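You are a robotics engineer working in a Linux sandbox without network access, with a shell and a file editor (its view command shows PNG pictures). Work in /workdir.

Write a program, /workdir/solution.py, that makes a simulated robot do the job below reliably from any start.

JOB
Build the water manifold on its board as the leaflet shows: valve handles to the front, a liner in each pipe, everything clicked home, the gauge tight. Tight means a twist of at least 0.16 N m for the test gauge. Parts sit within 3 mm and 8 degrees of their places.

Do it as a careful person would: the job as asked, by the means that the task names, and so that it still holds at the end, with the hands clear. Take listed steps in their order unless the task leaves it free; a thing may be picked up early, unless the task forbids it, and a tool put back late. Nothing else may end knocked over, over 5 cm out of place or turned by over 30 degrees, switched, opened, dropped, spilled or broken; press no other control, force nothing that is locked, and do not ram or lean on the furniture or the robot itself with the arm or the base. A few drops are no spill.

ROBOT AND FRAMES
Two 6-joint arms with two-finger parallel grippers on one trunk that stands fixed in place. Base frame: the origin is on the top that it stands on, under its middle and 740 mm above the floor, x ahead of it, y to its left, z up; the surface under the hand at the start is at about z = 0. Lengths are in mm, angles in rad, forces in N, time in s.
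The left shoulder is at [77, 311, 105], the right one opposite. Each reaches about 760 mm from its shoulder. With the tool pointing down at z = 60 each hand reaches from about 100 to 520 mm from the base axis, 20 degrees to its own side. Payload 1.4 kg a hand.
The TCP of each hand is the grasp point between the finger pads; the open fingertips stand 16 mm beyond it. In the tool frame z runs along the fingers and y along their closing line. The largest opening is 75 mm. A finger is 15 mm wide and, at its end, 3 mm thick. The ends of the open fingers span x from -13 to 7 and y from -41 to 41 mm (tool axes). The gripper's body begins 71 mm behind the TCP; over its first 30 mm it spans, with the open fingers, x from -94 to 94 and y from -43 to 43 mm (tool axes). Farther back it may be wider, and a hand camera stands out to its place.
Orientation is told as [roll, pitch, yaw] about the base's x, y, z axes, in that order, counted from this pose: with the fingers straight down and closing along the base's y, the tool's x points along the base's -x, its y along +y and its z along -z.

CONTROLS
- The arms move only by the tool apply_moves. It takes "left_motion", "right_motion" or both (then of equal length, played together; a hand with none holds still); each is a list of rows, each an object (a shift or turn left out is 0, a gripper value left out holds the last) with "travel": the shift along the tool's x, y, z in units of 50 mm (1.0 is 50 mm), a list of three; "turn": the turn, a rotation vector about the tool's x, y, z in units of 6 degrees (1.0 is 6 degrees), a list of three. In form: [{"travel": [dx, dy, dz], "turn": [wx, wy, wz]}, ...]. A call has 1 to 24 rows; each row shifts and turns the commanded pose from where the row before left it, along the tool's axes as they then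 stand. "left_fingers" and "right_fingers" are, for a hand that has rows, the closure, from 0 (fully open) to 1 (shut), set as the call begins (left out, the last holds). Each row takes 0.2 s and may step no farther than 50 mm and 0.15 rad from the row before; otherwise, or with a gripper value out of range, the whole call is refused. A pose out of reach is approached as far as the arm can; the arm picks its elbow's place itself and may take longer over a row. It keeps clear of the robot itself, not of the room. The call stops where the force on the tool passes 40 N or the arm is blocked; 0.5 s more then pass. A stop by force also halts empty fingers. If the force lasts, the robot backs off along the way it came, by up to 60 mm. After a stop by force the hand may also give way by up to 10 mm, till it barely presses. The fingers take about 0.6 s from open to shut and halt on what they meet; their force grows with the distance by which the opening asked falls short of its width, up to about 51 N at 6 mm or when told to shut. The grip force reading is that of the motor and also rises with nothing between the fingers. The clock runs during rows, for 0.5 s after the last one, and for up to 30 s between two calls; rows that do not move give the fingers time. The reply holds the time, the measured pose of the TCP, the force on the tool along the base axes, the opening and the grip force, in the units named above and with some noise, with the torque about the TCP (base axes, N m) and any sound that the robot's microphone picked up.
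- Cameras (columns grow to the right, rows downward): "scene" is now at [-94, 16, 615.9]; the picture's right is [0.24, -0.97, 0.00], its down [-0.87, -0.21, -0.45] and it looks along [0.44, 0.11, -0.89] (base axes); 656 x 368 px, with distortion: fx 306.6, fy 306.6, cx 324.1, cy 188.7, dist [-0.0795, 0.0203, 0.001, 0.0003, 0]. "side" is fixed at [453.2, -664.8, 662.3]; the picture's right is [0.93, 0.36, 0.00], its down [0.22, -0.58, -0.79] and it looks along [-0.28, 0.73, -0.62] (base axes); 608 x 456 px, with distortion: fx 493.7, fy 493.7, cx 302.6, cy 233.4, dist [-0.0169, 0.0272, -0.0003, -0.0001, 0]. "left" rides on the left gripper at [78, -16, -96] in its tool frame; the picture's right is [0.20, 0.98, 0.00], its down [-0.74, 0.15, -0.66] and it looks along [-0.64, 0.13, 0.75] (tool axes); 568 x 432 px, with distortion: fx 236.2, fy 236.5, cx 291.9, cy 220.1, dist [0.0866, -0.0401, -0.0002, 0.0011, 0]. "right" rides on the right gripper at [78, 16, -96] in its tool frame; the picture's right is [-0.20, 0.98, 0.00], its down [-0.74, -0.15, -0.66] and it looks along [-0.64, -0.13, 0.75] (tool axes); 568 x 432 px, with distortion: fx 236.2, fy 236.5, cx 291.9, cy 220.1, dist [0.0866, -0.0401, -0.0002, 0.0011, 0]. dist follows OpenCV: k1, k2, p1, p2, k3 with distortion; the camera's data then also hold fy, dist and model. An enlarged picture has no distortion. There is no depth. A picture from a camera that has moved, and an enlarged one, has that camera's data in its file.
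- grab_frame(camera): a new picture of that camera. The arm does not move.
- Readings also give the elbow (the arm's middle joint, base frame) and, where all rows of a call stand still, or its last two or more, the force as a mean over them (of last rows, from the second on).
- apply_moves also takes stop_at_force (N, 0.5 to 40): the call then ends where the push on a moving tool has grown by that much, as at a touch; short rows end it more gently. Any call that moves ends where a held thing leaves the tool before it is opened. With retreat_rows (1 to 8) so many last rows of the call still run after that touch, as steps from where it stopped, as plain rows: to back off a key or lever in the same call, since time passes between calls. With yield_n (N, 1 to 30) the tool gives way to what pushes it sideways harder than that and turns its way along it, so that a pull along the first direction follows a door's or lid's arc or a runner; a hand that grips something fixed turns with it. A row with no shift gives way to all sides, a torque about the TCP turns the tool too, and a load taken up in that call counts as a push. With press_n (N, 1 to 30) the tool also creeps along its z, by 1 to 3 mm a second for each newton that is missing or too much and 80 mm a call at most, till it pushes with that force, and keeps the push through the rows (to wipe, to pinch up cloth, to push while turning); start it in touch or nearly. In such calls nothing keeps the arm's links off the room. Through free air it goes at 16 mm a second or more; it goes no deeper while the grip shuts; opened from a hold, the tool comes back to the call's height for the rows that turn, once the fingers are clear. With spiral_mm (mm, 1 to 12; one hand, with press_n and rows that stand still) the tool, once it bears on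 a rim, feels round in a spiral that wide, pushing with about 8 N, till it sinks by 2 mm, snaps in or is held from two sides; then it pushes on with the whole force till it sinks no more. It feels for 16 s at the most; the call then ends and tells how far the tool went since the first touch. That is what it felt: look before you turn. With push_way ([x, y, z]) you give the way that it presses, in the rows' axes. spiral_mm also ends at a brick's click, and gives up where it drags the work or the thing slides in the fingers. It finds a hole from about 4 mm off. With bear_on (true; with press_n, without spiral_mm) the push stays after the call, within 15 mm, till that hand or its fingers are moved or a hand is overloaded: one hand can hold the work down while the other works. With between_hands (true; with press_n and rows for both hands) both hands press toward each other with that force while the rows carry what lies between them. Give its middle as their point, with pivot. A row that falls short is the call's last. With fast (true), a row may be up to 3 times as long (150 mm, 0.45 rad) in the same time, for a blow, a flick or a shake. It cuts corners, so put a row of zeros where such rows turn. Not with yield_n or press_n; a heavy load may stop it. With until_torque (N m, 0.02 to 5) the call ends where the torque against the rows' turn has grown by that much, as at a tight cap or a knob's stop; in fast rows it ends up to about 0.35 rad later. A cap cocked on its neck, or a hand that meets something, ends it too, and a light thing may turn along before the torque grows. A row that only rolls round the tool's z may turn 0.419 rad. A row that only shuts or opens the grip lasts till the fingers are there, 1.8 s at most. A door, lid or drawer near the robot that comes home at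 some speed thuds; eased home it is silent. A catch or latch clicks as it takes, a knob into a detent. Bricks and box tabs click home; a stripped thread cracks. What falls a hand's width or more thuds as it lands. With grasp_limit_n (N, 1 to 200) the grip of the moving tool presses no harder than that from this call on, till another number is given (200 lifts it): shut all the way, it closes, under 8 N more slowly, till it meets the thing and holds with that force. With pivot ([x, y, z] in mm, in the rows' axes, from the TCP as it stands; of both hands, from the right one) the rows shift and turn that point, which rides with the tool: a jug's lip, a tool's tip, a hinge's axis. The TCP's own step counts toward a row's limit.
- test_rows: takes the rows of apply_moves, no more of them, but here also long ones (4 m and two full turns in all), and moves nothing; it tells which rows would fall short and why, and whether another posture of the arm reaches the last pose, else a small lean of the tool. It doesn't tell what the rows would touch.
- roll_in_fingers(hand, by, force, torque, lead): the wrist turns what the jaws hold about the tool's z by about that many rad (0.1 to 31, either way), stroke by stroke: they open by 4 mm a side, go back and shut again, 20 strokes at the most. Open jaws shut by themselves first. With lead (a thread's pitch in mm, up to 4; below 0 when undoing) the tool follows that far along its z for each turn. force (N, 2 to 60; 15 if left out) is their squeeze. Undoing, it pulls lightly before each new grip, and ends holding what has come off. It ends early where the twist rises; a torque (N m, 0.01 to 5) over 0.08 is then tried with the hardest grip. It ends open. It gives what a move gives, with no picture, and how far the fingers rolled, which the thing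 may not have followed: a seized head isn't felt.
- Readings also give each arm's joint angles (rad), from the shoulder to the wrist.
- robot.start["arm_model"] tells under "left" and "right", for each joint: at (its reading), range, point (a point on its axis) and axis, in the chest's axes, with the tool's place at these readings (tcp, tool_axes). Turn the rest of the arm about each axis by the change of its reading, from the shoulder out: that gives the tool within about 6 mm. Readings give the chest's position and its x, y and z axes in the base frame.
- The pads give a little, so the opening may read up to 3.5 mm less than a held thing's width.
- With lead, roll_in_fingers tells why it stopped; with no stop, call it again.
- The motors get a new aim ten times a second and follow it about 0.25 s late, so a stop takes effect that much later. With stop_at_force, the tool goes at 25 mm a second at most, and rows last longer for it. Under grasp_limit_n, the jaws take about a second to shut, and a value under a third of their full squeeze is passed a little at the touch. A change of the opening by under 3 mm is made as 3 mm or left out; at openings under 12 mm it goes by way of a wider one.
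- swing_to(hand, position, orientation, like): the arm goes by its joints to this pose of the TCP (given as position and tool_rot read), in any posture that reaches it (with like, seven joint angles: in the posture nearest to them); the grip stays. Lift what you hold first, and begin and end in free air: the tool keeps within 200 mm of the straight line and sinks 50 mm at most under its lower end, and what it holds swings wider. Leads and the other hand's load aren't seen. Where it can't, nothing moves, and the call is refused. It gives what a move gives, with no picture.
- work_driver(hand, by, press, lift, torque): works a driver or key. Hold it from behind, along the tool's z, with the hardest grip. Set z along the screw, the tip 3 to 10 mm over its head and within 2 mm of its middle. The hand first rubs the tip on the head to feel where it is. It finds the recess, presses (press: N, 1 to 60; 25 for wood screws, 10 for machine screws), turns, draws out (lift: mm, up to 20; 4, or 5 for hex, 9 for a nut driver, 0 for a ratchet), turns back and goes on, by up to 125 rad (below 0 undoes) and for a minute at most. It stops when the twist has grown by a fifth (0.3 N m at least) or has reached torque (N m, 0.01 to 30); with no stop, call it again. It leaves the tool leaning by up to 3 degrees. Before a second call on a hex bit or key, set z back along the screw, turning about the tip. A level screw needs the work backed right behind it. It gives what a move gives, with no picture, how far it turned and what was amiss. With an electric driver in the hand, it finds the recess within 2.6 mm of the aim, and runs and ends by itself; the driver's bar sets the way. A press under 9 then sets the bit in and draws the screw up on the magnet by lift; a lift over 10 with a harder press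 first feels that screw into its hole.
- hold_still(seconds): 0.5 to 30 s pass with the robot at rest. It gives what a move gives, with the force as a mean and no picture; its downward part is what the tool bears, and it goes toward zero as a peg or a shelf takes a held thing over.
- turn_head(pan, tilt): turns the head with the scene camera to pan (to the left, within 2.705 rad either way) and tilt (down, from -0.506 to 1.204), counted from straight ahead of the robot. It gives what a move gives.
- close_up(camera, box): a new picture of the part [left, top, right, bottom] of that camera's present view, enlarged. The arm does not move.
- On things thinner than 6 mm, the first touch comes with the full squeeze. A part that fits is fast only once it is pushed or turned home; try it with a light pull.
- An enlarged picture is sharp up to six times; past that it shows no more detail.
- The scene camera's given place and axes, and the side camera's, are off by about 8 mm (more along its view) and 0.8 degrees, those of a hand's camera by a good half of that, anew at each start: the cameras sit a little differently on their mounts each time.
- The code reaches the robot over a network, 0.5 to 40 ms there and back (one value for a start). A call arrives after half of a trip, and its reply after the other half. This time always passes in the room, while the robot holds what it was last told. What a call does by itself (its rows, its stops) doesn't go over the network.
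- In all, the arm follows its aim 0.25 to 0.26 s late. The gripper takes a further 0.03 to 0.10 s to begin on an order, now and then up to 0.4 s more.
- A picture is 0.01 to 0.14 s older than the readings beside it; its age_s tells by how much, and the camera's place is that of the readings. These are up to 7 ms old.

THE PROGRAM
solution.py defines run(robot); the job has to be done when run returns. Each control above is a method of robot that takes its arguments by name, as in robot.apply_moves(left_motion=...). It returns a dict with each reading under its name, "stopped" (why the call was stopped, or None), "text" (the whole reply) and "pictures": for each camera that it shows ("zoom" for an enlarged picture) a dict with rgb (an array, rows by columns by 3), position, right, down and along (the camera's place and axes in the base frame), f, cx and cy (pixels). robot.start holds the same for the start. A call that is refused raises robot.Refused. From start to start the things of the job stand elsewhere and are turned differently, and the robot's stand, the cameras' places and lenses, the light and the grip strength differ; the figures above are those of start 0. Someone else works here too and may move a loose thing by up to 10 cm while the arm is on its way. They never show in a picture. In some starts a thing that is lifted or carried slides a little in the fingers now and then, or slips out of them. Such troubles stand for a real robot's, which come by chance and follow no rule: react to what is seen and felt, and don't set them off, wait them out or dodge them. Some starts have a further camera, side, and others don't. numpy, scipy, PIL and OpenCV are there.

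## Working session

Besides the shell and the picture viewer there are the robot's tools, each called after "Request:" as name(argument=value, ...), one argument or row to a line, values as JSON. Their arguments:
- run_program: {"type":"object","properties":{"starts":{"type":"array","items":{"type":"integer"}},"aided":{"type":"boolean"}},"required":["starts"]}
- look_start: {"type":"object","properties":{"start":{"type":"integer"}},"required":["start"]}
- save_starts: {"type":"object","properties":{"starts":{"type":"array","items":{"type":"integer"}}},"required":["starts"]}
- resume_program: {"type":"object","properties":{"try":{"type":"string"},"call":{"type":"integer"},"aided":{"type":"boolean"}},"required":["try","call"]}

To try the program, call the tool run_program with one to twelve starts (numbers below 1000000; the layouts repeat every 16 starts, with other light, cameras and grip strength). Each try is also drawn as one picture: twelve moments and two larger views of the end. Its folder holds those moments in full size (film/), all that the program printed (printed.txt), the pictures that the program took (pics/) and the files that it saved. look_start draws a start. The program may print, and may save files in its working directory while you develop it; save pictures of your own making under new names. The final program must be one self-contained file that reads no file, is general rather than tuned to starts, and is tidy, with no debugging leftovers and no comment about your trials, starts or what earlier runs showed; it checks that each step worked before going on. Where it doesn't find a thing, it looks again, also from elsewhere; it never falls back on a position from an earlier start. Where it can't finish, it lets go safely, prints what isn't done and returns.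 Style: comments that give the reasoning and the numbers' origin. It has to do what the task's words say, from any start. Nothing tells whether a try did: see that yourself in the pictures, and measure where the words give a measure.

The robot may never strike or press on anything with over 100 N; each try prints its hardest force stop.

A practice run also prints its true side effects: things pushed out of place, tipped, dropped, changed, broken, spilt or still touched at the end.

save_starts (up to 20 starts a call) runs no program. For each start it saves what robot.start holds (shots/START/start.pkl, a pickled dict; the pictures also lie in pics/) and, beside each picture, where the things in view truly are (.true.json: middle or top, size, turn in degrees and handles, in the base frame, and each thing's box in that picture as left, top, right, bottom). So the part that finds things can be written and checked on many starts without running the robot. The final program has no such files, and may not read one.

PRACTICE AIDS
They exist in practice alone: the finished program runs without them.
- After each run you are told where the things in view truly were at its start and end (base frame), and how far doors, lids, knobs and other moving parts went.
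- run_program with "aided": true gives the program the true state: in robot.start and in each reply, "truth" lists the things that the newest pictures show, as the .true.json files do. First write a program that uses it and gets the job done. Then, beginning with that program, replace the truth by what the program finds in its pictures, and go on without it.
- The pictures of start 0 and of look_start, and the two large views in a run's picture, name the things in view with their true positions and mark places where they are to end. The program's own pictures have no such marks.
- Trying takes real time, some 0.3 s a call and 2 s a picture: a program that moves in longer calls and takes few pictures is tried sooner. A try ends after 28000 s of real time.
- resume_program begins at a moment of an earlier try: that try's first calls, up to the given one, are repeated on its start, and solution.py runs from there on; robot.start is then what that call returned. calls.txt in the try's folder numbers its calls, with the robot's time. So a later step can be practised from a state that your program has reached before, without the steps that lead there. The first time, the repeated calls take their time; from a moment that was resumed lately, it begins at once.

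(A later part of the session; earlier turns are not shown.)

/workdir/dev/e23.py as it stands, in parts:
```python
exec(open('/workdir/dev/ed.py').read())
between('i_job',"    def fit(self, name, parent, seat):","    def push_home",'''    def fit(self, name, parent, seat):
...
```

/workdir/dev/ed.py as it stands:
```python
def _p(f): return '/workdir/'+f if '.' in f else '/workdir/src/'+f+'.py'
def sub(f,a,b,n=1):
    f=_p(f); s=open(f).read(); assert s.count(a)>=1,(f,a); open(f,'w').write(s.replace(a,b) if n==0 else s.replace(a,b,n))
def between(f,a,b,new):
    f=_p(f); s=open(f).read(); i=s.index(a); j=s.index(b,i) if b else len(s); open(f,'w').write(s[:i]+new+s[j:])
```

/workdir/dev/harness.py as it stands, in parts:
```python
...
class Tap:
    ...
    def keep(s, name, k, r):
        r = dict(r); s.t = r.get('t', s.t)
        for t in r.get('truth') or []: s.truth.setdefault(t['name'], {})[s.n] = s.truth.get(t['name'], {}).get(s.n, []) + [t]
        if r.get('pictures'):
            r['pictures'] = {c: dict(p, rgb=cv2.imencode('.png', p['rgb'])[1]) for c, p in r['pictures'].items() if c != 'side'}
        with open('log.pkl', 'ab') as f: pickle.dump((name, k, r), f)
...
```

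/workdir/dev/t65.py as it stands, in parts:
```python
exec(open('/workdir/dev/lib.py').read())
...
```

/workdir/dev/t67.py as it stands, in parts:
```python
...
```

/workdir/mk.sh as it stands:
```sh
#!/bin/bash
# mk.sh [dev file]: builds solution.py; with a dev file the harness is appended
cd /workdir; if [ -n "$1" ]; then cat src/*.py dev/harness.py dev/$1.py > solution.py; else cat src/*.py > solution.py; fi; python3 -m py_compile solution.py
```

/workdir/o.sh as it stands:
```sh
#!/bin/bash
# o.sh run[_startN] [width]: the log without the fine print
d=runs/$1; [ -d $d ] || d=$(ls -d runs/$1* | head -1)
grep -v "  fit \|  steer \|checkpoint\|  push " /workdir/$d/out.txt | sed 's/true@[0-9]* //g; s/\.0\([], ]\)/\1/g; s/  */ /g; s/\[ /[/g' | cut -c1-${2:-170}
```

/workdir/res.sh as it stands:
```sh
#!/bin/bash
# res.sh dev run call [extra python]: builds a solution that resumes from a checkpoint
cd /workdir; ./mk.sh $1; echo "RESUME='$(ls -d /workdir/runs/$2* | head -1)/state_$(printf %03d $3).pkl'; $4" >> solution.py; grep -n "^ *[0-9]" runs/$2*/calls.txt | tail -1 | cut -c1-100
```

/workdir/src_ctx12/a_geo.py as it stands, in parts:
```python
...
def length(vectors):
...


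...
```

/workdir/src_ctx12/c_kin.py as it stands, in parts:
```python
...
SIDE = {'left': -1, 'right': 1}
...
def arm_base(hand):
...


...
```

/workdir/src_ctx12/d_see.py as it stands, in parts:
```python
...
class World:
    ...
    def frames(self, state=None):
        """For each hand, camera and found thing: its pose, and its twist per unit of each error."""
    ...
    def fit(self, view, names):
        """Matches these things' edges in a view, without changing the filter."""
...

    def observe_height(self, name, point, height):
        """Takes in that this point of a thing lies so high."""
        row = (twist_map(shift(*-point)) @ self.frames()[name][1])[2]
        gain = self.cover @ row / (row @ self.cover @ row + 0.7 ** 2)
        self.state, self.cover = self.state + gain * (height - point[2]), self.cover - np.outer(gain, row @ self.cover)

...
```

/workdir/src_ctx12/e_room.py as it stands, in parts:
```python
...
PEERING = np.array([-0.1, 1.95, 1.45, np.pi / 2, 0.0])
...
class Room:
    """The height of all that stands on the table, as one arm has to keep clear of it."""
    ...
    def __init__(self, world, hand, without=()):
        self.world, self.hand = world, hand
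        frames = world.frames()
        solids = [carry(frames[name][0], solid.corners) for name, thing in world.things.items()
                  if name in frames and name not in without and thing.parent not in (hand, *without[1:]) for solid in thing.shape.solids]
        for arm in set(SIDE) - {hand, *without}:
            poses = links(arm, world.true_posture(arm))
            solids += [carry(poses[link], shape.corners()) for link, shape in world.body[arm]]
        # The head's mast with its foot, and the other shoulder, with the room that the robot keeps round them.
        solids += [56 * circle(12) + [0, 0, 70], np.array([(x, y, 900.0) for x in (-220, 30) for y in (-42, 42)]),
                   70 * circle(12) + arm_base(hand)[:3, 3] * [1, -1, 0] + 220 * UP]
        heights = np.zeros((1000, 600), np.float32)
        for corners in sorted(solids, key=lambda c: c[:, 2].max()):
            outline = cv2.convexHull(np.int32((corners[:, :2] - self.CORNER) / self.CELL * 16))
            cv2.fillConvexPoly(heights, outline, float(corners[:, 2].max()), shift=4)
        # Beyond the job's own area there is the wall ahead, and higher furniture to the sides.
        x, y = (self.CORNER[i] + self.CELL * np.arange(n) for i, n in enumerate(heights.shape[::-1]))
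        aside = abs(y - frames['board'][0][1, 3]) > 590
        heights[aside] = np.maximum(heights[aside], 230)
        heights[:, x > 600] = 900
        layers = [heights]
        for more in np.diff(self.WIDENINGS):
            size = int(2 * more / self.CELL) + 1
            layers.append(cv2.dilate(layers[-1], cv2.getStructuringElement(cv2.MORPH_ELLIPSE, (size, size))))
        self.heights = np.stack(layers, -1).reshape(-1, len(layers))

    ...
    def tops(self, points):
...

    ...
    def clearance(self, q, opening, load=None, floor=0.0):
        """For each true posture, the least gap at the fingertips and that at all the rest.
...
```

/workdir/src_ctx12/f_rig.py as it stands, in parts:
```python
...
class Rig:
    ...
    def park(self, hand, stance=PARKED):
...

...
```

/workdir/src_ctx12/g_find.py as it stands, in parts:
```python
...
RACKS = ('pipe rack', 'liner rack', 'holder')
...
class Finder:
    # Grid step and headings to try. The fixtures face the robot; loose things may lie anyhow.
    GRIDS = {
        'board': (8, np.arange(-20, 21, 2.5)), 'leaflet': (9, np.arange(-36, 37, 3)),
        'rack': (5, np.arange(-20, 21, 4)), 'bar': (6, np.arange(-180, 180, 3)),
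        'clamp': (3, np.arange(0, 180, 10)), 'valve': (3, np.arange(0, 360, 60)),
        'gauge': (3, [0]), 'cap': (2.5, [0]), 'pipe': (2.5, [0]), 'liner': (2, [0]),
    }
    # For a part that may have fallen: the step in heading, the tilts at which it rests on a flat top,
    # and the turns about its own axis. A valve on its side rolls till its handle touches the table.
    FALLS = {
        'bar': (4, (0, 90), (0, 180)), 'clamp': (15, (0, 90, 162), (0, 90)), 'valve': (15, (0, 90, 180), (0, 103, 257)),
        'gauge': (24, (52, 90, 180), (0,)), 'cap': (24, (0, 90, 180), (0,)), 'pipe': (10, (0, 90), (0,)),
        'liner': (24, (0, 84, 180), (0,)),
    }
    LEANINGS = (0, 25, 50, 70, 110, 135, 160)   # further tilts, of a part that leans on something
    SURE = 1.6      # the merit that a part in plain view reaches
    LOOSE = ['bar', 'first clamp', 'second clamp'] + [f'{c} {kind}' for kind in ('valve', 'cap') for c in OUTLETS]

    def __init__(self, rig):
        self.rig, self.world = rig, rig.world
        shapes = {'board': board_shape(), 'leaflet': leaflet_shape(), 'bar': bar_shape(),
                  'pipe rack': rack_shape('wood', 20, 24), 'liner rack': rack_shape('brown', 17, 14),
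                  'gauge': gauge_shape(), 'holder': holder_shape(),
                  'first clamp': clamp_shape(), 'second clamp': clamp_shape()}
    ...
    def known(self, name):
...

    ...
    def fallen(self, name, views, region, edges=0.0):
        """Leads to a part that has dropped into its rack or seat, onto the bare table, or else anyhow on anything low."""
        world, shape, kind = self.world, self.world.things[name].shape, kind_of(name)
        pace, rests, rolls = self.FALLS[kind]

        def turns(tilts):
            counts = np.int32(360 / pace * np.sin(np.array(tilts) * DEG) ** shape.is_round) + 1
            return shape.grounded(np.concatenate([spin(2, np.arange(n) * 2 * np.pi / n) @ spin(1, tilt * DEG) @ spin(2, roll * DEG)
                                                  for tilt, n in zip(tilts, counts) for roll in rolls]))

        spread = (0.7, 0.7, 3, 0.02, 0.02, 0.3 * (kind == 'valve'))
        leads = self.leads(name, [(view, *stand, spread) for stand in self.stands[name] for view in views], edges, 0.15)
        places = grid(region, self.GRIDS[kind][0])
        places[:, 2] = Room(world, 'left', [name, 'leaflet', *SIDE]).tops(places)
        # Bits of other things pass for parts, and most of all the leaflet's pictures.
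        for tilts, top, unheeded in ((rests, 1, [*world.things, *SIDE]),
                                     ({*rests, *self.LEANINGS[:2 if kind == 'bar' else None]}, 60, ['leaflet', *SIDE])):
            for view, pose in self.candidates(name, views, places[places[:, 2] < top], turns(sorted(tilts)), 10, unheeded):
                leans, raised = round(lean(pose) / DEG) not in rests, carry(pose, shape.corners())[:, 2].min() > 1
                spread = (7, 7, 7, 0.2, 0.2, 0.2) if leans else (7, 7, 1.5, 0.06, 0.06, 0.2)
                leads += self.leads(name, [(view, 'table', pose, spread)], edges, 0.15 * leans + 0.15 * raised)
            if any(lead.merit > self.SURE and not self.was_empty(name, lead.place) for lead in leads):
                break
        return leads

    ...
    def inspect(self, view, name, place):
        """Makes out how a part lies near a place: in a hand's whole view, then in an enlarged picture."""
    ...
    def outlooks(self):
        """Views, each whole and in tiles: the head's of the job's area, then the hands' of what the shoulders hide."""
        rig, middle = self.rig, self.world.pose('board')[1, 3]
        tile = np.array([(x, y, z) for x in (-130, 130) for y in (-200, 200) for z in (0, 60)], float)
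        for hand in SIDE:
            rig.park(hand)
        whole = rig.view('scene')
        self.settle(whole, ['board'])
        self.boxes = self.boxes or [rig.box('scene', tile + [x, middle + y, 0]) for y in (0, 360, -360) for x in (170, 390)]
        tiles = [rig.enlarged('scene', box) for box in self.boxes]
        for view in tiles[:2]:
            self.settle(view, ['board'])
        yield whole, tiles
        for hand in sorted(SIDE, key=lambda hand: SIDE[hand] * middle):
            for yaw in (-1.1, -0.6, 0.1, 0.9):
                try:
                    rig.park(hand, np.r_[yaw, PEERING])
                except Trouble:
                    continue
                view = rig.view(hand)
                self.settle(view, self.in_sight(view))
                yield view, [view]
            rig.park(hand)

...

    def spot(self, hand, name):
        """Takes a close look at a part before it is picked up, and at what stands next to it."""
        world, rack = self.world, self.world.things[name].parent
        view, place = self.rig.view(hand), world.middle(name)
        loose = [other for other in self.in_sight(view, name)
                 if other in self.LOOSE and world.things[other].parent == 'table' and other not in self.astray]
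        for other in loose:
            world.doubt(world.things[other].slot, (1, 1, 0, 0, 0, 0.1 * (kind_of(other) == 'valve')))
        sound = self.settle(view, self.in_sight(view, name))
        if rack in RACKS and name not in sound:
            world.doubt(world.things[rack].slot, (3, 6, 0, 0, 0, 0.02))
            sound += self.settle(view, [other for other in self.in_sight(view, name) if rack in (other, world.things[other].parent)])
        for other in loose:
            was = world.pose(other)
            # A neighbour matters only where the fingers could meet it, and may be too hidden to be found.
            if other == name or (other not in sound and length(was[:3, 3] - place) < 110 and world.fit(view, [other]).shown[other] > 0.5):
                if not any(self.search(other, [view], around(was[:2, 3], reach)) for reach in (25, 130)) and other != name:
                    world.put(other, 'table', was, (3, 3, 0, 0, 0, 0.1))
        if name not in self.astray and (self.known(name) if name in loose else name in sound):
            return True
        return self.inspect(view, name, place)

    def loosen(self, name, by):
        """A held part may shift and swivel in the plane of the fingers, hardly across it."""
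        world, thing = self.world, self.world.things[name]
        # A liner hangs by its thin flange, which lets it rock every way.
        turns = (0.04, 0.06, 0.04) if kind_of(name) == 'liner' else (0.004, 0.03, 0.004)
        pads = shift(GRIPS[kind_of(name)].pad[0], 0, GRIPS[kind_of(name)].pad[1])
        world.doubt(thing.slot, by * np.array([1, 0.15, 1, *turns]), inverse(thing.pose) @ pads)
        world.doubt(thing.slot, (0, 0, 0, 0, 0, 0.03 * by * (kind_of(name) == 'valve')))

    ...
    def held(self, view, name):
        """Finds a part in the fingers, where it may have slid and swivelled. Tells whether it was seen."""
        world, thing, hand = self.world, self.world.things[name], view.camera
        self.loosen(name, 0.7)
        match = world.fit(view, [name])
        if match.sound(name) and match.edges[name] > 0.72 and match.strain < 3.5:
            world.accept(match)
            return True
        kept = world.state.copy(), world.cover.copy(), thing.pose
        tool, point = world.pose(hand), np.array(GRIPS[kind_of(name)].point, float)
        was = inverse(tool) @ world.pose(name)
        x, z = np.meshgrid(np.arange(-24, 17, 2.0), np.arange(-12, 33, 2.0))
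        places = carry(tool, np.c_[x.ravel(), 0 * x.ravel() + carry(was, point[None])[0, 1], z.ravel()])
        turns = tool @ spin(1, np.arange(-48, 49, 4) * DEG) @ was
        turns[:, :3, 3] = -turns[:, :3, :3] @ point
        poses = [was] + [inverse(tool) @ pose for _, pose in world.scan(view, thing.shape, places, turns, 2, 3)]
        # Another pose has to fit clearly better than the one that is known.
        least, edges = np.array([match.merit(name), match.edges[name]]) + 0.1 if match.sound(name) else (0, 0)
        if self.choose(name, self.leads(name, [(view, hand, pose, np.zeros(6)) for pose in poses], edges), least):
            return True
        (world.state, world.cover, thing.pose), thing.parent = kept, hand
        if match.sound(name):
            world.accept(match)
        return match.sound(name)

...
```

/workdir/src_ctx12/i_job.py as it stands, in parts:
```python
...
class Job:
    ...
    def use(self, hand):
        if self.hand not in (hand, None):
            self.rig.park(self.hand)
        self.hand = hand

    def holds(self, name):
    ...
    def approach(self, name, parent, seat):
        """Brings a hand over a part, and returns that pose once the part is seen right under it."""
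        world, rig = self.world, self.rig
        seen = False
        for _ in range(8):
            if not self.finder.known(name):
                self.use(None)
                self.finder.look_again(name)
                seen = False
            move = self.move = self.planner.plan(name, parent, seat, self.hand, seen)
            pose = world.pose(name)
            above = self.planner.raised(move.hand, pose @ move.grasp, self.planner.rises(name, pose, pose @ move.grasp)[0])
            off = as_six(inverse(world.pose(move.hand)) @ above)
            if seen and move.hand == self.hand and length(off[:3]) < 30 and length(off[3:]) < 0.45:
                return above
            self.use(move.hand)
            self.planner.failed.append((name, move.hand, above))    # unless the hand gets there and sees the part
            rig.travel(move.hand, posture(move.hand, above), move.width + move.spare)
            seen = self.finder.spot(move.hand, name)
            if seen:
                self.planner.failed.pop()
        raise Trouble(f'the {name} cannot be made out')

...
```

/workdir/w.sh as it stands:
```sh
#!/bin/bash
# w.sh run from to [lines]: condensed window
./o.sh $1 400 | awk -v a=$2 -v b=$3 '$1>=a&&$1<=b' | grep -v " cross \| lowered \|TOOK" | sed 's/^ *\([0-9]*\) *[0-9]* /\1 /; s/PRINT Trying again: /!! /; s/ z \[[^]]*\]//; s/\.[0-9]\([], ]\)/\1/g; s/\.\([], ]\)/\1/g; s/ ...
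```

```bash
cd /workdir && export OMP_NUM_THREADS=1 && cat > /tmp/e1.py <<'E'
exec(open('/workdir/dev/ed.py').read())
sub('e_room',"""        # Beyond the job's own area there is the wall ahead, and higher furniture to the sides.
        x, y = (self.CORNER[i] + self.CELL * np.arange(n) for i, n in enumerate(heights.shape[::-1]))
        aside = abs(y - frames['board'][0][1, 3]) > 590
""","""        # Beyond the job's own area and the arm's foot there is the wall ahead, and higher furniture to the sides.
        x, y = (self.CORNER[i] + self.CELL * np.arange(n) for i, n in enumerate(heights.shape[::-1]))
        from_foot = np.hypot(x - arm_base(hand)[0, 3], y[:, None] - arm_base(hand)[1, 3])
        aside = (abs(y[:, None] - frames['board'][0][1, 3]) > 590) & (from_foot > 200)
""")
sub('d_see',"""    def observe_height(""","""    def keep(self, name):
        \"\"\"All that a search for a thing changes.\"\"\"
        return self.state.copy(), self.cover.copy(), self.things[name].parent, self.things[name].pose

    def restore(self, name, kept):
        self.state, self.cover, self.things[name].parent, self.things[name].pose = kept

    def observe_height(""")
sub('g_find',"""        kept = world.state.copy(), world.cover.copy(), thing.pose
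""","""        kept = world.keep(name)
""")
sub('g_find',"""        (world.state, world.cover, thing.pose), thing.parent = kept, hand
""","""        world.restore(name, kept)
""")
between('g_find',"    # For a part that may have fallen:","    SURE = 1.6","""    # For a part that may have fallen: the step in heading, the tilts at which it rests on a flat top, those at
    # which it may lean on something, and the turns about its axis. A valve rolls till its handle touches.
    FALLS = {
        'bar': (4, (0, 90), (), (0, 180)), 'clamp': (15, (0, 90, 162), (25,), (0, 90)),
        'valve': (15, (0, 90, 180), (25, 50, 70, 110), (0, 103, 257)), 'pipe': (10, (0, 90), (25, 50, 70, 110), (0,)),
        'gauge': (24, (52, 90, 180), (0, 25, 70, 110, 135), (0,)),
        'cap': (24, (0, 90, 180), (25, 50, 70, 110, 135, 160), (0,)),
        'liner': (24, (0, 84, 180), (25, 50, 110, 135, 160), (0,)),
    }
""")
sub('g_find',"pace, rests, rolls = self.FALLS[kind]","pace, rests, leanings, rolls = self.FALLS[kind]")
sub('g_find',"""        places[:, 2] = Room(world, 'left', [name, 'leaflet', *SIDE]).tops(places)
        # Bits of other things pass for parts, and most of all the leaflet's pictures.
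        for tilts, top, unheeded in ((rests, 1, [*world.things, *SIDE]),
                                     ({*rests, *self.LEANINGS[:2 if kind == 'bar' else None]}, 60, ['leaflet', *SIDE])):
""","""        # Other parts, and the leaflet's pictures, pass for this one; on the bare table so may bits of the fixtures.
        others = ['leaflet', *self.stands, *SIDE]
        places[:, 2] = Room(world, 'left', others).tops(places)
        for tilts, top, unheeded in ((rests, 1, ['board', *RACKS, *others]), (rests + leanings, 60, others)):
""")
sub('g_find','''"""Leads to a part that has dropped into its rack or seat, onto the bare table, or else anyhow on anything low."""''',
 '''"""Leads to a part that has dropped into its rack or seat, onto the bare table, or else anyhow on the fixtures."""''')
sub('g_find',"""                try:
                    rig.park(hand, np.r_[yaw, PEERING])
                except Trouble:
                    continue
""","""                stance = np.r_[yaw, PEERING]
                if np.min(Room(self.world, hand).clearance(stance[None], 75)) < 15:
                    continue
                try:
                    rig.park(hand, stance)
                except Trouble:
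                    continue
""")
sub('g_find',"""    def spot(self, hand, name):
""","""    def spot(self, hand, name, seen):
""")
sub('g_find',"""        if name not in self.astray and (self.known(name) if name in loose else name in sound):
            return True
        return self.inspect(view, name, place)
""","""        if name not in self.astray and (self.known(name) if name in loose else name in sound):
            return True
        # A fallen part that has just been made out may be half hidden from where the hand takes it.
        trusted = seen and name in self.astray and (name in sound or world.fit(view, [name]).shown[name] < 0.5)
        kept = world.keep(name)
        if self.inspect(view, name, place):
            return True
        if trusted:
            world.restore(name, kept)
            self.empty[name] = [other for other in self.empty[name] if length(other - place) > 30]
        return trusted
""")
sub('i_job',"seen = self.finder.spot(move.hand, name)","seen = self.finder.spot(move.hand, name, seen)")
sub('i_job',"""        if self.hand not in (hand, None):
            self.rig.park(self.hand)
        self.hand = hand
""","""        for other in SIDE:
            if other != hand:
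                self.rig.park(other)
        self.hand = hand
""")
E
python3 /tmp/e1.py && ./mk.sh && python3 dev/t67.py | head -3 && sed -n '/def screens/,/def without/p' src/d_see.py && time python3 dev/t65.py
```

```text
right -1.9 [28 28 28 28 28 28 28 28 28 28 28 28 28 28 28 28 28 28 28 28]
right -2.25 [28 28 28 28 28 28 28 28 28 28 28 28 28 28 28 28 28 28 28 28]
right -1.6 [28 28 28 28 28 28 28 28 28 28 28 28 28 28 28 28 28 28 28 28]
    def screens(self, frames, camera=None):
        """All that may hide something from a camera: name, shape, pose and a margin for its outline."""
        for name, thing in self.things.items():
            if name in frames:
                yield name, thing.shape, frames[name][0], -0.15 if thing.slot else 0.7
        for hand in SIDE:
            poses = links(hand, self.true_posture(hand))
            for link, shape in self.body[hand][:-1 if hand == camera else None]:
                yield hand, shape, poses[link], 2.0

    def without(self, view, names):
288 1s 1.76 97/87/63 table [382 249  11] t90 | 1.46 97/67/46 table [375 258  11] t90 | 1.38 96/49/68 table [382 252  18] t90
289 2s 1.75 97/85/65 table [381 250  12] t90
291 2s 1.82 100/85/86 table [379 249  12] t90 | 1.82 100/85/86 table [381 251  12] t90 | 1.57 100/75/51 table [374 259  11] t90
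292 1s 1.80 100/78/94 table [380 250  14] t90
315 3s 1.82 100/79/90 table [302 481  12] t90 | 1.81 100/78/90 table [302 478  12] t90 | 1.80 100/78/90 table [304 480  12] t90
316 2s 1.83 100/79/94 table [301 479  13] t90 | 1.61 100/75/57 table [298 491  12] t90 | 1.60 100/75/54 table [298 490  12] t90
318 3s 1.82 100/83/86 table [300 480  13] t90
319 2s 1.78 100/77/93 table [301 479  15] t90 | 1.68 100/77/63 table [298 491  13] t90
341 2s 1.95 100/93/83 table [365 300  33] t0
342 1s 1.89 100/88/83 table [364 300  33] t0 | 1.89 100/87/83 table [364 300  33] t0
real	0m18.347s
user	0m18.421s
sys	0m0.144s
```

```bash
cd /workdir && export OMP_NUM_THREADS=1 && cat > /tmp/e1.py <<'E'
exec(open('/workdir/dev/ed.py').read())
sub('g_find',"""        others = ['leaflet', *self.stands, *SIDE]
""","""        others = [other for other in [*world.things, *SIDE] if other not in ('board', *RACKS)]
""")
E
python3 /tmp/e1.py && cat dev/x4.py && cat dev/harness.py | head -80 && ./res.sh x4 042_start35 514 "LAST=4"
```

```text
def off(name):
    o=_JOB.offset(name); return 'off %s'%((o*[1,1,1,1e3,1e3,1e3]).round(1))
def wrapm(cls,m,after):
    f=getattr(cls,m)
    def g(s,*a,**k):
        r=f(s,*a,**k); after(r,*a); return r
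    setattr(cls,m,g)
def print(*a): pr('PRINT',*a)
def hold(name):
    return 'hold %s'%((as_six(_JOB.move.grasp@_JOB.held(name))*[1,1,1,1/DEG,1/DEG,1/DEG]).round(1))
wrapm(Job,'take',lambda r,name,*a:(pr('picked',name,'width',_JOB.world.opening[_JOB.hand],hold(name)),checkpoint(name+' picked',name=name)))
wrapm(Job,'sight',lambda r,name,*c:pr('sight',off(name),hold(name),true_of(name)))
wrapm(Finder,'cross_check',lambda r,name:pr('cross',off(name),true_of(name),true_of(_JOB.move.parent)))
wrapm(Job,'lower',lambda r,name:pr('lowered',off(name)))
wrapm(Planner,'aim',lambda r,name,m,t:(r is None or r.share<1 or not np.allclose(r.seat,m.seat)) and pr('aim',r and (r.parent,r.share,round(heading(inverse(m.seat)@r.seat)/DEG))))
wrapm(Job,'is_home',lambda r,name:pr('HOME' if r else 'NOT HOME',name,off(name) if _JOB.finder.known(name) else '',true_of(name)))
wrapm(Job,'fit',lambda r,name,*a:checkpoint(name+' done',name=name,done=1) if r else pr('POSTPONED',name))
wrapm(Job,'back_off',lambda r,name:checkpoint(name+' backed off',name=name))
wrapm(Finder,'survey',lambda r:(save_first(_JOB),checkpoint('survey')))
_play=Rig.play; _PRESS=[0]
def _pl(s,hand,*a,**k):
    r=_play(s,hand,*a,**k)
    if _PRESS[0]: pr('  push',s.reply[hand+'_force'],s.reply[hand+'_wrist_torque'],(s.world.pose(hand)[:3,3]-_PRESS[0][0][:3,3]).round(1))
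    return r
Rig.play=_pl; _press=Rig.press
def _pr(s,hand,pose,n):
    _PRESS[0]=(pose,) if PUSHLOG else 0
    try: r=_press(s,hand,pose,n)
    finally: _PRESS[0]=0
    pr('pressed',s.snaps-n); return r
Rig.press=_pr
_tinit=Trouble.__init__
VERB=0; ALLDONE=0; LAST=20; PUSHLOG=1; HOOK=None
wrapm(Job,'push_home',lambda r,name:pr('pushed home',name))
wrapm(Finder,'look_again',lambda r,name:pr('looked again',name,_JOB.finder.known(name) and (_JOB.world.things[name].parent,_JOB.world.middle(name).round(),'tilt %d'%(lean(_JOB.world.pose(name))/DEG),'cpu %d'%time.process_time(),true_of(name))))
wrapm(Finder,'inspect',lambda r,v,name,p:pr('inspected',name,r and (_JOB.world.things[name].parent,_JOB.world.middle(name).round(),'tilt %d'%(lean(_JOB.world.pose(name))/DEG)),'cpu %d'%time.process_time()))
_run=run; _steps=steps; _Job=Job
def run(robot):
    global Job, steps
    job,S=start_job(robot); todo=list(_steps())[:LAST]
    if S:
        job.finder.survey=lambda:None
        if 'name' in S:
            k=[t[0] for t in _steps()].index(S['name']); job.done=[t[0] for t in todo[:k] if kind_of(t[0])!=kind_of(S['name']) or t[0] in job.done or ALLDONE]+[S['name']]*('done' in S)
            todo=sorted([t for t in todo if t[0] not in job.done],key=lambda t:t[0]!=S['name'])
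    steps=lambda:todo; Job=lambda robot:job
    try:
        if HOOK: HOOK(job)
        _run(robot)
    except Exception: pr(traceback.format_exc())
    pr('END cpu %.0f'%time.process_time())


# ==== DEV HARNESS ====
import pickle, time, traceback, os
np.set_printoptions(precision=2, suppress=True, linewidth=170)
_OUT = open('out.txt', 'w'); _T0 = time.time(); _TAP = None; _JOB = None; RESUME = None; VERB = 1
import builtins
def pr(*a): builtins.print('%3d %4.0f' % (_TAP.n, _TAP.t), *a, file=_OUT, flush=True)
_USUAL = ('stops so far', 'hardest press', 'left joints allow', 'right joints allow', 't:', 'left_', 'right_', 'chest', 'head pan')
class Tap:
    def __init__(s, robot):
        global _TAP; _TAP = s
        s.r, s.start, s.Refused = robot, robot.start, robot.Refused; s.n = s.n0 = 0; s.t = 0; s.truth = {}; s.keep('start', {}, robot.start)
    def keep(s, name, k, r):
        r = dict(r); s.t = r.get('t', s.t)
        for t in r.get('truth') or []: s.truth.setdefault(t['name'], {})[s.n] = s.truth.get(t['name'], {}).get(s.n, []) + [t]
        if r.get('pictures'):
            r['pictures'] = {c: dict(p, rgb=cv2.imencode('.png', p['rgb'])[1]) for c, p in r['pictures'].items() if c != 'side'}
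        with open('log.pkl', 'ab') as f: pickle.dump((name, k, r), f)
    def __getattr__(s, name):
        if name.startswith('__'): raise AttributeError(name)
        def f(**k):
            r = getattr(s.r, name)(**k); s.n += 1; s.keep(name, k, r)
            odd = [l for l in r['text'].split('\n') if l and not l.startswith(_USUAL)]
            if odd and name not in ('grab_frame', 'close_up'): pr('>>', name, ' | '.join(odd)[:500])
            return r
        return f
_TRUE = {'bar': 'brass manifold bar', 'clamp': 'saddle clamp', 'gauge': 'test gauge', 'liner': 'pipe liner'}
def true_of(name):
    k = kind_of(name); c = name.split()[0]
    if name == 'gauge2':
        n = max(_TAP.truth['test gauge']); t = _TAP.truth['test gauge'][n][0]; return 'true@%d %s yaw %s tilt %s z %s' % (n, t['centre'], t['yaw'], t['tilt'], t['foot_top_z'])
    key = _TRUE.get(k) or {'valve': c + ' ball valve', 'pipe': c + ' pipe length'}.get(k)
    if key not in _TAP.truth or not _JOB.finder.known(name): return ''
    n = max(_TAP.truth[key]); mid = carry(_JOB.world.pose(name), _JOB.world.things[name].shape.middle()[None])[0]
    t = min(_TAP.truth[key][n], key=lambda t: length(mid - t['centre']))
    return 'true@%d %s yaw %s tilt %s z %s est %s' % (n, t['centre'], t['yaw'], t['tilt'], t['foot_top_z'], mid.round(1))
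def dump_state(job):
    w, r = job.world, job.rig
    return dict(state=w.state.copy(), cover=w.cover.copy(), things={n: (t.parent, t.pose) for n, t in w.things.items()}, slots={n: t.slot for n, t in w.things.items()}, q=dict(w.q), opening=dict(w.opening), head=w.head,
                aim=dict(r.aim), sag={h: v.copy() for h, v in r.sag.items()}, weight=dict(r.weight), table=r.table_colour, lenses={c:dict(vars(l)) for c,l in r.lenses.items()}, hand=job.hand, n=_TAP.n, i=_TAP.n - _TAP.n0)
def load_state(job, S):
    w, r = job.world, job.rig
    w.state, w.cover, w.q, w.opening, w.head = S['state'].copy(), S['cover'].copy(), dict(S['q']), dict(S['opening']), S['head']
    for n, (p, T) in S['things'].items(): w.things[n].parent, w.things[n].pose, w.things[n].slot = p, T, S['slots'][n]
    if RESUME and os.path.exists(os.path.dirname(RESUME)+'/first.pkl'): job.finder.boxes, job.finder.first_seen = pickle.load(open(os.path.dirname(RESUME)+'/first.pkl','rb')); save_first(job)
    if 'astray' in S: job.finder.astray, job.finder.stands, job.finder.empty, job.origin = S['astray']; job.finder.empty={k:[p for p in v if len(p)==3] for k,v in job.finder.empty.items()}
    r.aim, r.sag, r.weight, r.table_colour, job.hand = dict(S['aim']), dict(S['sag']), dict(S['weight']), S['table'], S['hand']
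    for c,p in pickle.load(open('/workdir/shots/0/start.pkl','rb'))['pictures'].items():
        r.lenses[c]=Lens(p)
        if c in S.get('lenses',{}): vars(r.lenses[c]).update(S['lenses'][c])
    if S.get('move'): m=list(S['move']); job.move=Move(*(m if len(m)>=7 else m[:3]+[GRIPS[kind_of(S['name'])].width]+m[3:]))
    job.done=list(S.get('done_list',())); job.fast=set(S.get('fast',())); r.stopped=set(S.get('stopped',()))
def save_first(job): pickle.dump((job.finder.boxes, job.finder.first_seen), open('first.pkl','wb'))
def checkpoint(tag, **more):
    pickle.dump(dict(dump_state(_JOB), move=_JOB.move and tuple(_JOB.move), fast=set(_JOB.fast), done_list=list(_JOB.done), stopped=set(_JOB.rig.stopped), astray=(_JOB.finder.astray,_JOB.finder.stands,_JOB.finder.empty,_JOB.origin), **more), open('state_%03d.pkl' % _TAP.n, 'wb')); pr('== checkpoint', tag)
def start_job(robot):
    global _JOB
    tap = Tap(robot)
    if RESUME: tap.start = dict(robot.start, pictures={})
    _JOB = Job(tap); S = None
    if RESUME: S = pickle.load(open(RESUME, 'rb')); load_state(_JOB, S); tap.n = tap.n0 = S['n']
    return _JOB, S
_vinit = View.__init__
def _vi(s, camera, picture, table):
    _vinit(s, camera, picture, table); s.raw = picture['rgb']; s.n = _TAP.n; s.over = None
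    if _JOB.hand:
        with open('views.pkl', 'ab') as f: pickle.dump(('before', s.n, camera, small(dump_state(_JOB))), f)
def small(S): return dict(S, cover=S['cover'].astype(np.float32))
View.__init__ = _vi
_fit = World.fit
def _f(s, view, names):
    m = _fit(s, view, names); m.view = view
    if view.camera != 'scene' or VERB > 1 or _JOB.hand:
        pr('   fit', view.camera, 'strain %.1f' % m.strain, '; '.join('%s %d/%d/%d' % (n, 100 * m.shown[n], 100 * m.edges[n], 100 * m.colour[n]) for n in names if m.shown[n] > .05))
    return m
World.fit = _f
_acc = World.accept
def _a(s, m):
    _acc(s, m); v = m.view; sc = 1.6
2589:2589 5089.2 s apply_moves
```

Request:
resume_program(
  try="042_start35",
  call=514,
  aided=true,
)

```text
start 35: the program crashed; ended at 1113 s after 0 calls; force stops 0; side effects: none; picture: runs/045_start35/film.png
truly, at the start (base frame, mm): brass manifold bar middle [385.0, 190.0, 26.0], turned -99.0 degrees; pipe liner middle [285.0, -127.0, 18.0], turned -90.0 degrees; pipe liner middle [285.0, -169.0, 18.0], turned -90.0 degrees; pipe liner middle [285.0, -211.0, 18.0], turned -90.0 degrees; pipe liner middle [285.0, -253.0, 18.0], turned -90.0 degrees; saddle clamp middle [406.0, 471.0, 9.0], turned -104.0 degrees; saddle clamp middle [425.0, 405.0, 9.0], turned -65.0 degrees; test gauge middle [390.0, 565.0, 31.0], turned -90.0 degrees; red ball valve middle [175.0, 423.0, 33.0], turned -70.0 degrees; blue ball valve middle [241.0, 544.0, 33.0], turned -58.0 degrees; white ball valve middle [267.0, 380.0, 33.0], turned -74.0 degrees; orange ball valve middle [286.0, 439.0, 33.0], turned -98.0 degrees; red pipe length middle [360.0, -169.0, 48.0], turned -90.0 degrees; blue pipe length middle [360.0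, -253.0, 48.0], turned -90.0 degrees; white pipe length middle [360.0, -127.0, 48.0], turned -90.0 degrees; orange pipe length middle [360.0, -211.0, 48.0], turned -90.0 degrees
truly, at the end (base frame, mm): brass manifold bar middle [255.0, 145.0, 56.0], turned -90.0 degrees; pipe liner middle [285.0, -127.0, 18.0], turned -90.0 degrees; pipe liner middle [285.0, -169.0, 18.0], turned -90.0 degrees; pipe liner middle [285.0, -211.0, 18.0], turned -90.0 degrees; pipe liner middle [285.0, -253.0, 18.0], turned -90.0 degrees; saddle clamp middle [298.0, 372.0, 14.0], turned 171.0 degrees; saddle clamp middle [255.0, -18.0, 65.0], turned -90.0 degrees; test gauge middle [364.0, 247.0, 25.0], turned -1.0 degrees; red ball valve middle [175.0, 423.0, 33.0], turned -70.0 degrees; blue ball valve middle [241.0, 544.0, 33.0], turned -58.0 degrees; white ball valve middle [266.0, 381.0, 33.0], turned -72.0 degrees; orange ball valve middle [286.0, 439.0, 33.0], turned -98.0 degrees; red pipe length middle [360.0, -169.0, 48.0], turned -90.0 degrees; blue pipe length middle [360.0, -253.0, 48.0], turned -90.0 degrees; white pipe length middle [360.0, -127.0, 48.0], turned -90.0 degrees; orange pipe length middle [360.0, -211.0, 48.0], turned -90.0 degrees
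Traceback (most recent call last):
  File "solution.py", line 2670, in run
    job,S=start_job(robot); todo=list(_steps())[:LAST]
          ~~~~~~~~~^^^^^^^
  File "solution.py", line 2596, in start_job
    if RESUME: S = pickle.load(open(RESUME, 'rb')); load_state(_JOB, S); tap.n = tap.n0 = S['n']
                               ~~~~^^^^^^^^^^^^^^
FileNotFoundError: [Errno 2] No such file or directory: '/workdir/runs/042_start35/state_514.pkl'
```

```bash
cd /workdir && ls runs | tail -6 && ls runs/042_start35 | grep state | sed 's/state_//;s/.pkl//' | sort -n | tr '\n' ' '; echo; grep -n "checkpoint" runs/042_start35/out.txt | awk '$0~/gauge|liner/' | cut -c1-70 | head -40; ls runs/042_start32 | grep state | sed 's/state_//;s/.pkl//' | sort -n | tr '\n' ' '
```

```text
041_start29
042_start32
042_start35
043_start100
044_start35
045_start35
013 023 048 057 063 073 094 137 158 167 175 206 226 270 323 387 396 440 449 474 487 501 562 564 644 722 744 754 827 893 963 1023 1027 1052 1079 1099 1108 1134 1143 1163 1172 1194 1203 1209 1233 1257 1270 1294 1303 1329 1338 1375 1393 1411 1420 1436 1449 1455 1488 1532 1557 1637 1653 1658 1663 1709 1755 1797 1880 1900 1984 1995 2001 2027 2051 2129 2267 2283 2292 2317 2330 2341 2362 2374 2380 2394 2417 2430 2444 2467 2541 2587 
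1626:487 1074 == checkpoint gauge backed off
1673:501 1094 == checkpoint gauge picked
1857:562 1224 == checkpoint gauge backed off
1860:564 1226 == checkpoint gauge backed off
2159:644 1427 == checkpoint gauge backed off
2434:722 1609 == checkpoint gauge backed off
2519:744 1656 == checkpoint gauge backed off
2550:754 1676 == checkpoint gauge backed off
2824:827 1832 == checkpoint gauge backed off
3096:893 1975 == checkpoint gauge backed off
3367:963 2145 == checkpoint gauge backed off
3557:1023 2292 == checkpoint gauge picked
3567:1027 2302 == checkpoint gauge backed off
3593:1052 2338 == checkpoint gauge picked
4018:1393 2779 == checkpoint red liner picked
4039:1411 2797 == checkpoint red liner done
4046:1420 2809 == checkpoint blue liner picked
4064:1436 2824 == checkpoint blue liner done
4071:1449 2838 == checkpoint white liner picked
4075:1455 2844 == checkpoint white liner backed off
4204:1488 2933 == checkpoint white liner backed off
4394:1532 3049 == checkpoint white liner backed off
4477:1557 3102 == checkpoint white liner backed off
4821:1637 3323 == checkpoint white liner backed off
4877:1653 3364 == checkpoint white liner backed off
4907:1658 3373 == checkpoint white liner backed off
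4935:1663 3383 == checkpoint white liner backed off
5125:1709 3501 == checkpoint white liner backed off
5317:1755 3625 == checkpoint white liner backed off
5510:1797 3747 == checkpoint white liner backed off
5867:1880 3987 == checkpoint white liner backed off
5924:1900 4033 == checkpoint white liner backed off
6267:1984 4279 == checkpoint white liner backed off
6275:1995 4290 == checkpoint orange liner picked
6279:2001 4297 == checkpoint orange liner backed off
6360:2027 4355 == checkpoint orange liner picked
6385:2051 4386 == checkpoint orange liner picked
6459:2129 4447 == checkpoint orange liner backed off
6802:2267 4729 == checkpoint orange liner picked
6822:2283 4744 == checkpoint orange liner done
013 023 048 056 069 075 098 120 133 144 169 180 249 262 268 273 278 283 288 293 298 303 308 313 318 323 328 337 357 366 372 402 529 548 550 556 647 673 686 709 732 752 765 771 789 794 799 804 809 814 819 824 829 847 874 897 920 946 955 979 988 1014 1023 1029 1056 1087 1112 1135 1148 1154 1163 1182 1207 1225 1238 1250 1270 1283 1289 1316 1347 1375 1392 1406 1412 1441 1465 1542 1592 1628 1637 1664 1690 1728 1750 1780 1895 1901 1907 1912 1917 1922 1927 1932 1937 1942 1947 1952 1957 1962 1967 1980 2014 2131 2271 2397 2465 2605 2736 2802 2804 2806 2808 2810 2812 
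```

```bash
cd /workdir && ./w.sh 042_start35 501 566 26 150 | grep -v "fit " ; sed -i 's|^cd /workdir; ./mk.sh \$1;|cd /workdir; ls runs/$2*/state_$(printf %03d $3).pkl >/dev/null \|\| exit 1; ./mk.sh $1;|' res.sh; cat res.sh | tail -1 | cut -c1-120
```

```text
501 picked gauge width 48 
503 sight off [0 4 41 -51 52 2] [364, 252, 66] yaw -10 tilt 92 est [360 254 65 ]
514 plan gauge left 0.05 pitch 91 table [364, 247, 25] yaw -1 tilt 90 est [360 250 25]
526 looked again gauge ('table', [252.85, 252.67, 53.76, -2.65, -0.12, 1.62]
526 plan gauge left 0.11 pitch 117 table [364, 247, 25] yaw -1 tilt 90 est [233 252 43]
530 plan gauge right 9.27 pitch 40 table [364, 247, 25] yaw -1 tilt 90 est [364 248 22]
547 looked again gauge ('table', [254.83, 255.24, 51.24, -2.65, -0.12, 1.61]
547 plan gauge left 0.11 pitch 117 table [364, 247, 25] yaw -1 tilt 90 est [235 254 41]
560 looked again gauge ('table', [230.18, 7.01, 77.85, -0.37, 1.72, 0.31]
560 plan gauge right 0.00 pitch 100 table [364, 247, 25] yaw -1 tilt 90 est [249 16 74 ]
560 !! the right arm has no free way.
562 plan gauge right 0.00 pitch 100 table [364, 247, 25] yaw -1 tilt 90 est [249 16 74 ]
562 !! the right arm has no free way.
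564 plan gauge right 0.00 pitch 100 table [364, 247, 25] yaw -1 tilt 90 est [249 16 74 ]
cd /workdir; ls runs/$2*/state_$(printf %03d $3).pkl >/dev/null || exit 1; ./mk.sh $1; echo "RESUME='$(ls -d /workdir/ru
```

```bash
cd /workdir && ./res.sh x4 042_start35 501 "LAST=4"; tail -1 solution.py
```

```text
2589:2589 5089.2 s apply_moves
RESUME='/workdir/runs/042_start35/state_501.pkl'; LAST=4
```

Request:
resume_program(
  try="042_start35",
  call=501,
  aided=true,
)

```text
start 35: the program ran to its end; ended at 1577 s after 187 calls; force stops 0; side effects: none; picture: runs/046_start35/film.png
truly, at the start (base frame, mm): brass manifold bar middle [385.0, 190.0, 26.0], turned -99.0 degrees; pipe liner middle [285.0, -127.0, 18.0], turned -90.0 degrees; pipe liner middle [285.0, -169.0, 18.0], turned -90.0 degrees; pipe liner middle [285.0, -211.0, 18.0], turned -90.0 degrees; pipe liner middle [285.0, -253.0, 18.0], turned -90.0 degrees; saddle clamp middle [406.0, 471.0, 9.0], turned -104.0 degrees; saddle clamp middle [425.0, 405.0, 9.0], turned -65.0 degrees; test gauge middle [390.0, 565.0, 31.0], turned -90.0 degrees; red ball valve middle [175.0, 423.0, 33.0], turned -70.0 degrees; blue ball valve middle [241.0, 544.0, 33.0], turned -58.0 degrees; white ball valve middle [267.0, 380.0, 33.0], turned -74.0 degrees; orange ball valve middle [286.0, 439.0, 33.0], turned -98.0 degrees; red pipe length middle [360.0, -169.0, 48.0], turned -90.0 degrees; blue pipe length middle [360.0, -253.0, 48.0], turned -90.0 degrees; white pipe length middle [360.0, -127.0, 48.0], turned -90.0 degrees; orange pipe length middle [360.0, -211.0, 48.0], turned -90.0 degrees
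truly, at the end (base frame, mm): brass manifold bar middle [255.0, 145.0, 56.0], turned -90.0 degrees; pipe liner middle [285.0, -127.0, 18.0], turned -90.0 degrees; pipe liner middle [285.0, -169.0, 18.0], turned -90.0 degrees; pipe liner middle [285.0, -211.0, 18.0], turned -90.0 degrees; pipe liner middle [285.0, -253.0, 18.0], turned -90.0 degrees; saddle clamp middle [298.0, 372.0, 14.0], turned 171.0 degrees; saddle clamp middle [255.0, -18.0, 65.0], turned -90.0 degrees; test gauge middle [255.0, 257.0, 81.0], turned 154.0 degrees; red ball valve middle [175.0, 423.0, 33.0], turned -70.0 degrees; blue ball valve middle [241.0, 544.0, 33.0], turned -58.0 degrees; white ball valve middle [266.0, 381.0, 33.0], turned -72.0 degrees; orange ball valve middle [286.0, 439.0, 33.0], turned -98.0 degrees; red pipe length middle [360.0, -169.0, 48.0], turned -90.0 degrees; blue pipe length middle [360.0, -253.0, 48.0], turned -90.0 degrees; white pipe length middle [360.0, -127.0, 48.0], turned -90.0 degrees; orange pipe length middle [360.0, -211.0, 48.0], turned -90.0 degrees
```

```bash
cd /workdir && grep -E "plan|inspected|looked|PRINT|HOME|END|!!" runs/046_start35/out.txt | cut -c1-130 | head -30; ./res.sh x4 042_start35 1455 "LAST=15"
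```

```text
514 1113 plan gauge left 0.05 pitch 91 table true@514 [364.0, 249.0, 25.0] yaw 0.0 tilt 90 z [-4.0, 55.0] est [360.  250.   25.2]
517 1120 inspected gauge ('table', array([361., 250.,  24.]), 'tilt 90') cpu 7
517 1120 plan gauge right 9.22 pitch 40 table true@517 [364.0, 249.0, 25.0] yaw 0.0 tilt 90 z [-4.0, 55.0] est [361.4 249.9  23.7]
524 1148 inspected gauge False cpu 16
524 1148 plan gauge left 9.20 pitch 50 table true@524 [364.0, 249.0, 25.0] yaw 0.0 tilt 90 z [-4.0, 55.0] est [360.8 249.9  24.9]
531 1179 inspected gauge ('table', array([363., 250.,  24.]), 'tilt 90') cpu 23
531 1179 plan gauge right 9.34 pitch 40 table true@531 [364.0, 249.0, 25.0] yaw 0.0 tilt 90 z [-4.0, 55.0] est [363.  249.9  23.8]
537 1209 inspected gauge False cpu 31
564 1332 looked again gauge ('table', array([404., 237.,  19.]), 'tilt 51', 'cpu 99', 'true@564 [364.0, 249.0, 25.0] yaw 0.0 tilt 
564 1332 plan gauge left 6.45 pitch 15 bar true@564 [364.0, 249.0, 25.0] yaw 0.0 tilt 90 z [-4.0, 55.0] est [403.6 236.5  18.7]
567 1341 inspected gauge False cpu 103
569 1353 PRINT Trying again: the gauge is not to be found.
576 1353 looked again gauge ('table', array([362., 251.,  23.]), 'tilt 90', 'cpu 107', 'true@576 [364.0, 249.0, 25.0] yaw 0.0 tilt
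576 1353 plan gauge left 1.35 pitch 90 table true@576 [364.0, 249.0, 25.0] yaw 0.0 tilt 90 z [-4.0, 55.0] est [361.7 250.5  23.3]
580 1368 inspected gauge ('table', array([362., 250.,  23.]), 'tilt 89') cpu 111
580 1368 plan gauge left 11.64 pitch 55 table true@580 [364.0, 249.0, 25.0] yaw 0.0 tilt 90 z [-4.0, 55.0] est [361.9 249.7  23.4]
583 1376 inspected gauge ('table', array([361., 250.,  24.]), 'tilt 90') cpu 116
583 1376 plan gauge left 10.61 pitch 55 table true@583 [364.0, 249.0, 25.0] yaw 0.0 tilt 90 z [-4.0, 55.0] est [361.4 249.9  24.4]
602 1407 plan gauge left 0.15 pitch 0 bar true@602 [143.0, 8.0, 23.0] yaw 93.0 tilt 0 z [0.0, 45.0] est [140.  10.  22.]
605 1410 inspected gauge ('table', array([143.,   7.,  23.]), 'tilt 0') cpu 125
605 1410 plan gauge left 0.26 pitch 0 bar true@605 [143.0, 8.0, 23.0] yaw 93.0 tilt 0 z [0.0, 45.0] est [143.    7.5  22.8]
686 1568 HOME gauge off [ 0.1 -0.2  0.4  0.8 -1.4  0. ] true@686 [255.0, 257.0, 81.0] yaw 154.0 tilt 0 z [58.0, 103.0] est [252.4 
688 1577 PRINT The manifold is built.
688 1577 END cpu 129
2589:2589 5089.2 s apply_moves
```

Request:
resume_program(
  try="042_start35",
  call=1455,
  aided=true,
)

```text
start 35: the program ran to its end; ended at 3013 s after 66 calls; force stops 0; side effects: none; picture: runs/047_start35/film.png
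truly, at the start (base frame, mm): brass manifold bar middle [385.0, 190.0, 26.0], turned -99.0 degrees; pipe liner middle [285.0, -127.0, 18.0], turned -90.0 degrees; pipe liner middle [285.0, -169.0, 18.0], turned -90.0 degrees; pipe liner middle [285.0, -211.0, 18.0], turned -90.0 degrees; pipe liner middle [285.0, -253.0, 18.0], turned -90.0 degrees; saddle clamp middle [406.0, 471.0, 9.0], turned -104.0 degrees; saddle clamp middle [425.0, 405.0, 9.0], turned -65.0 degrees; test gauge middle [390.0, 565.0, 31.0], turned -90.0 degrees; red ball valve middle [175.0, 423.0, 33.0], turned -70.0 degrees; blue ball valve middle [241.0, 544.0, 33.0], turned -58.0 degrees; white ball valve middle [267.0, 380.0, 33.0], turned -74.0 degrees; orange ball valve middle [286.0, 439.0, 33.0], turned -98.0 degrees; red pipe length middle [360.0, -169.0, 48.0], turned -90.0 degrees; blue pipe length middle [360.0, -253.0, 48.0], turned -90.0 degrees; white pipe length middle [360.0, -127.0, 48.0], turned -90.0 degrees; orange pipe length middle [360.0, -211.0, 48.0], turned -90.0 degrees
truly, at the end (base frame, mm): brass manifold bar middle [255.0, 145.0, 56.0], turned -90.0 degrees; pipe liner middle [255.0, 197.0, 182.0], turned -60.0 degrees; pipe liner middle [254.0, 139.0, 182.0], turned -76.0 degrees; pipe liner middle [255.0, 85.0, 182.0], turned -37.0 degrees; pipe liner middle [285.0, -253.0, 18.0], turned -90.0 degrees; saddle clamp middle [298.0, 372.0, 14.0], turned 171.0 degrees; saddle clamp middle [255.0, -18.0, 65.0], turned -90.0 degrees; test gauge middle [120.0, 81.0, 23.0], turned -86.0 degrees; red ball valve middle [249.0, 197.0, 94.0], turned -90.0 degrees; blue ball valve middle [249.0, 141.0, 94.0], turned -90.0 degrees; white ball valve middle [249.0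, 85.0, 94.0], turned -89.0 degrees; orange ball valve middle [249.0, 29.0, 94.0], turned -89.0 degrees; red pipe length middle [255.0, 197.0, 148.0], turned -30.0 degrees; blue pipe length middle [254.0, 140.0, 148.0], turned -44.0 degrees; white pipe length middle [255.0, 85.0, 148.0], turned -60.0 degrees; orange pipe length middle [255.0, 30.0, 148.0], turned -44.0 degrees
```

```bash
cd /workdir && grep -E "plan|inspected|looked|PRINT|HOME|END|!!" runs/047_start35/out.txt | cut -c1-130 | head -30; ./mk.sh x4; df -h /workdir | tail -1
```

```text
1455 2844 plan white liner left 2.63 pitch 30 white pipe true@0 [285.0, -253.0, 18.0] yaw -90.0 tilt 0 z [8.0, 28.0] est [ 287.  -
1458 2847 inspected white liner False cpu 6
1481 2946 looked again white liner ('table', array([ 245., -159.,    4.]), 'tilt 84', 'cpu 53', 'true@1481 [242.0, -161.0, 7.0] ya
1481 2946 plan white liner right 0.85 pitch 84 table true@1481 [242.0, -161.0, 7.0] yaw -169.0 tilt 84 z [-3.0, 16.0] est [ 244.5 
1485 2956 inspected white liner ('table', array([ 245., -160.,    7.]), 'tilt 83') cpu 58
1485 2956 plan white liner right 10.56 pitch 60 white pipe true@1485 [242.0, -161.0, 7.0] yaw -169.0 tilt 84 z [-3.0, 16.0] est [ 
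1488 2967 inspected white liner ('table', array([ 245., -160.,    7.]), 'tilt 82') cpu 62
1488 2967 plan white liner right 9.90 pitch 60 white pipe true@1488 [242.0, -161.0, 7.0] yaw -169.0 tilt 84 z [-3.0, 16.0] est [ 2
1519 3001 HOME white liner off [ 0.  -0.   0.1  1.8  8.   0. ] true@1519 [255.0, 85.0, 182.0] yaw -37.0 tilt 0 z [172.0, 192.0] es
1521 3012 PRINT The manifold is built.
1521 3012 END cpu 68
/dev/vda        252G  3.7G   78G   5% /
```

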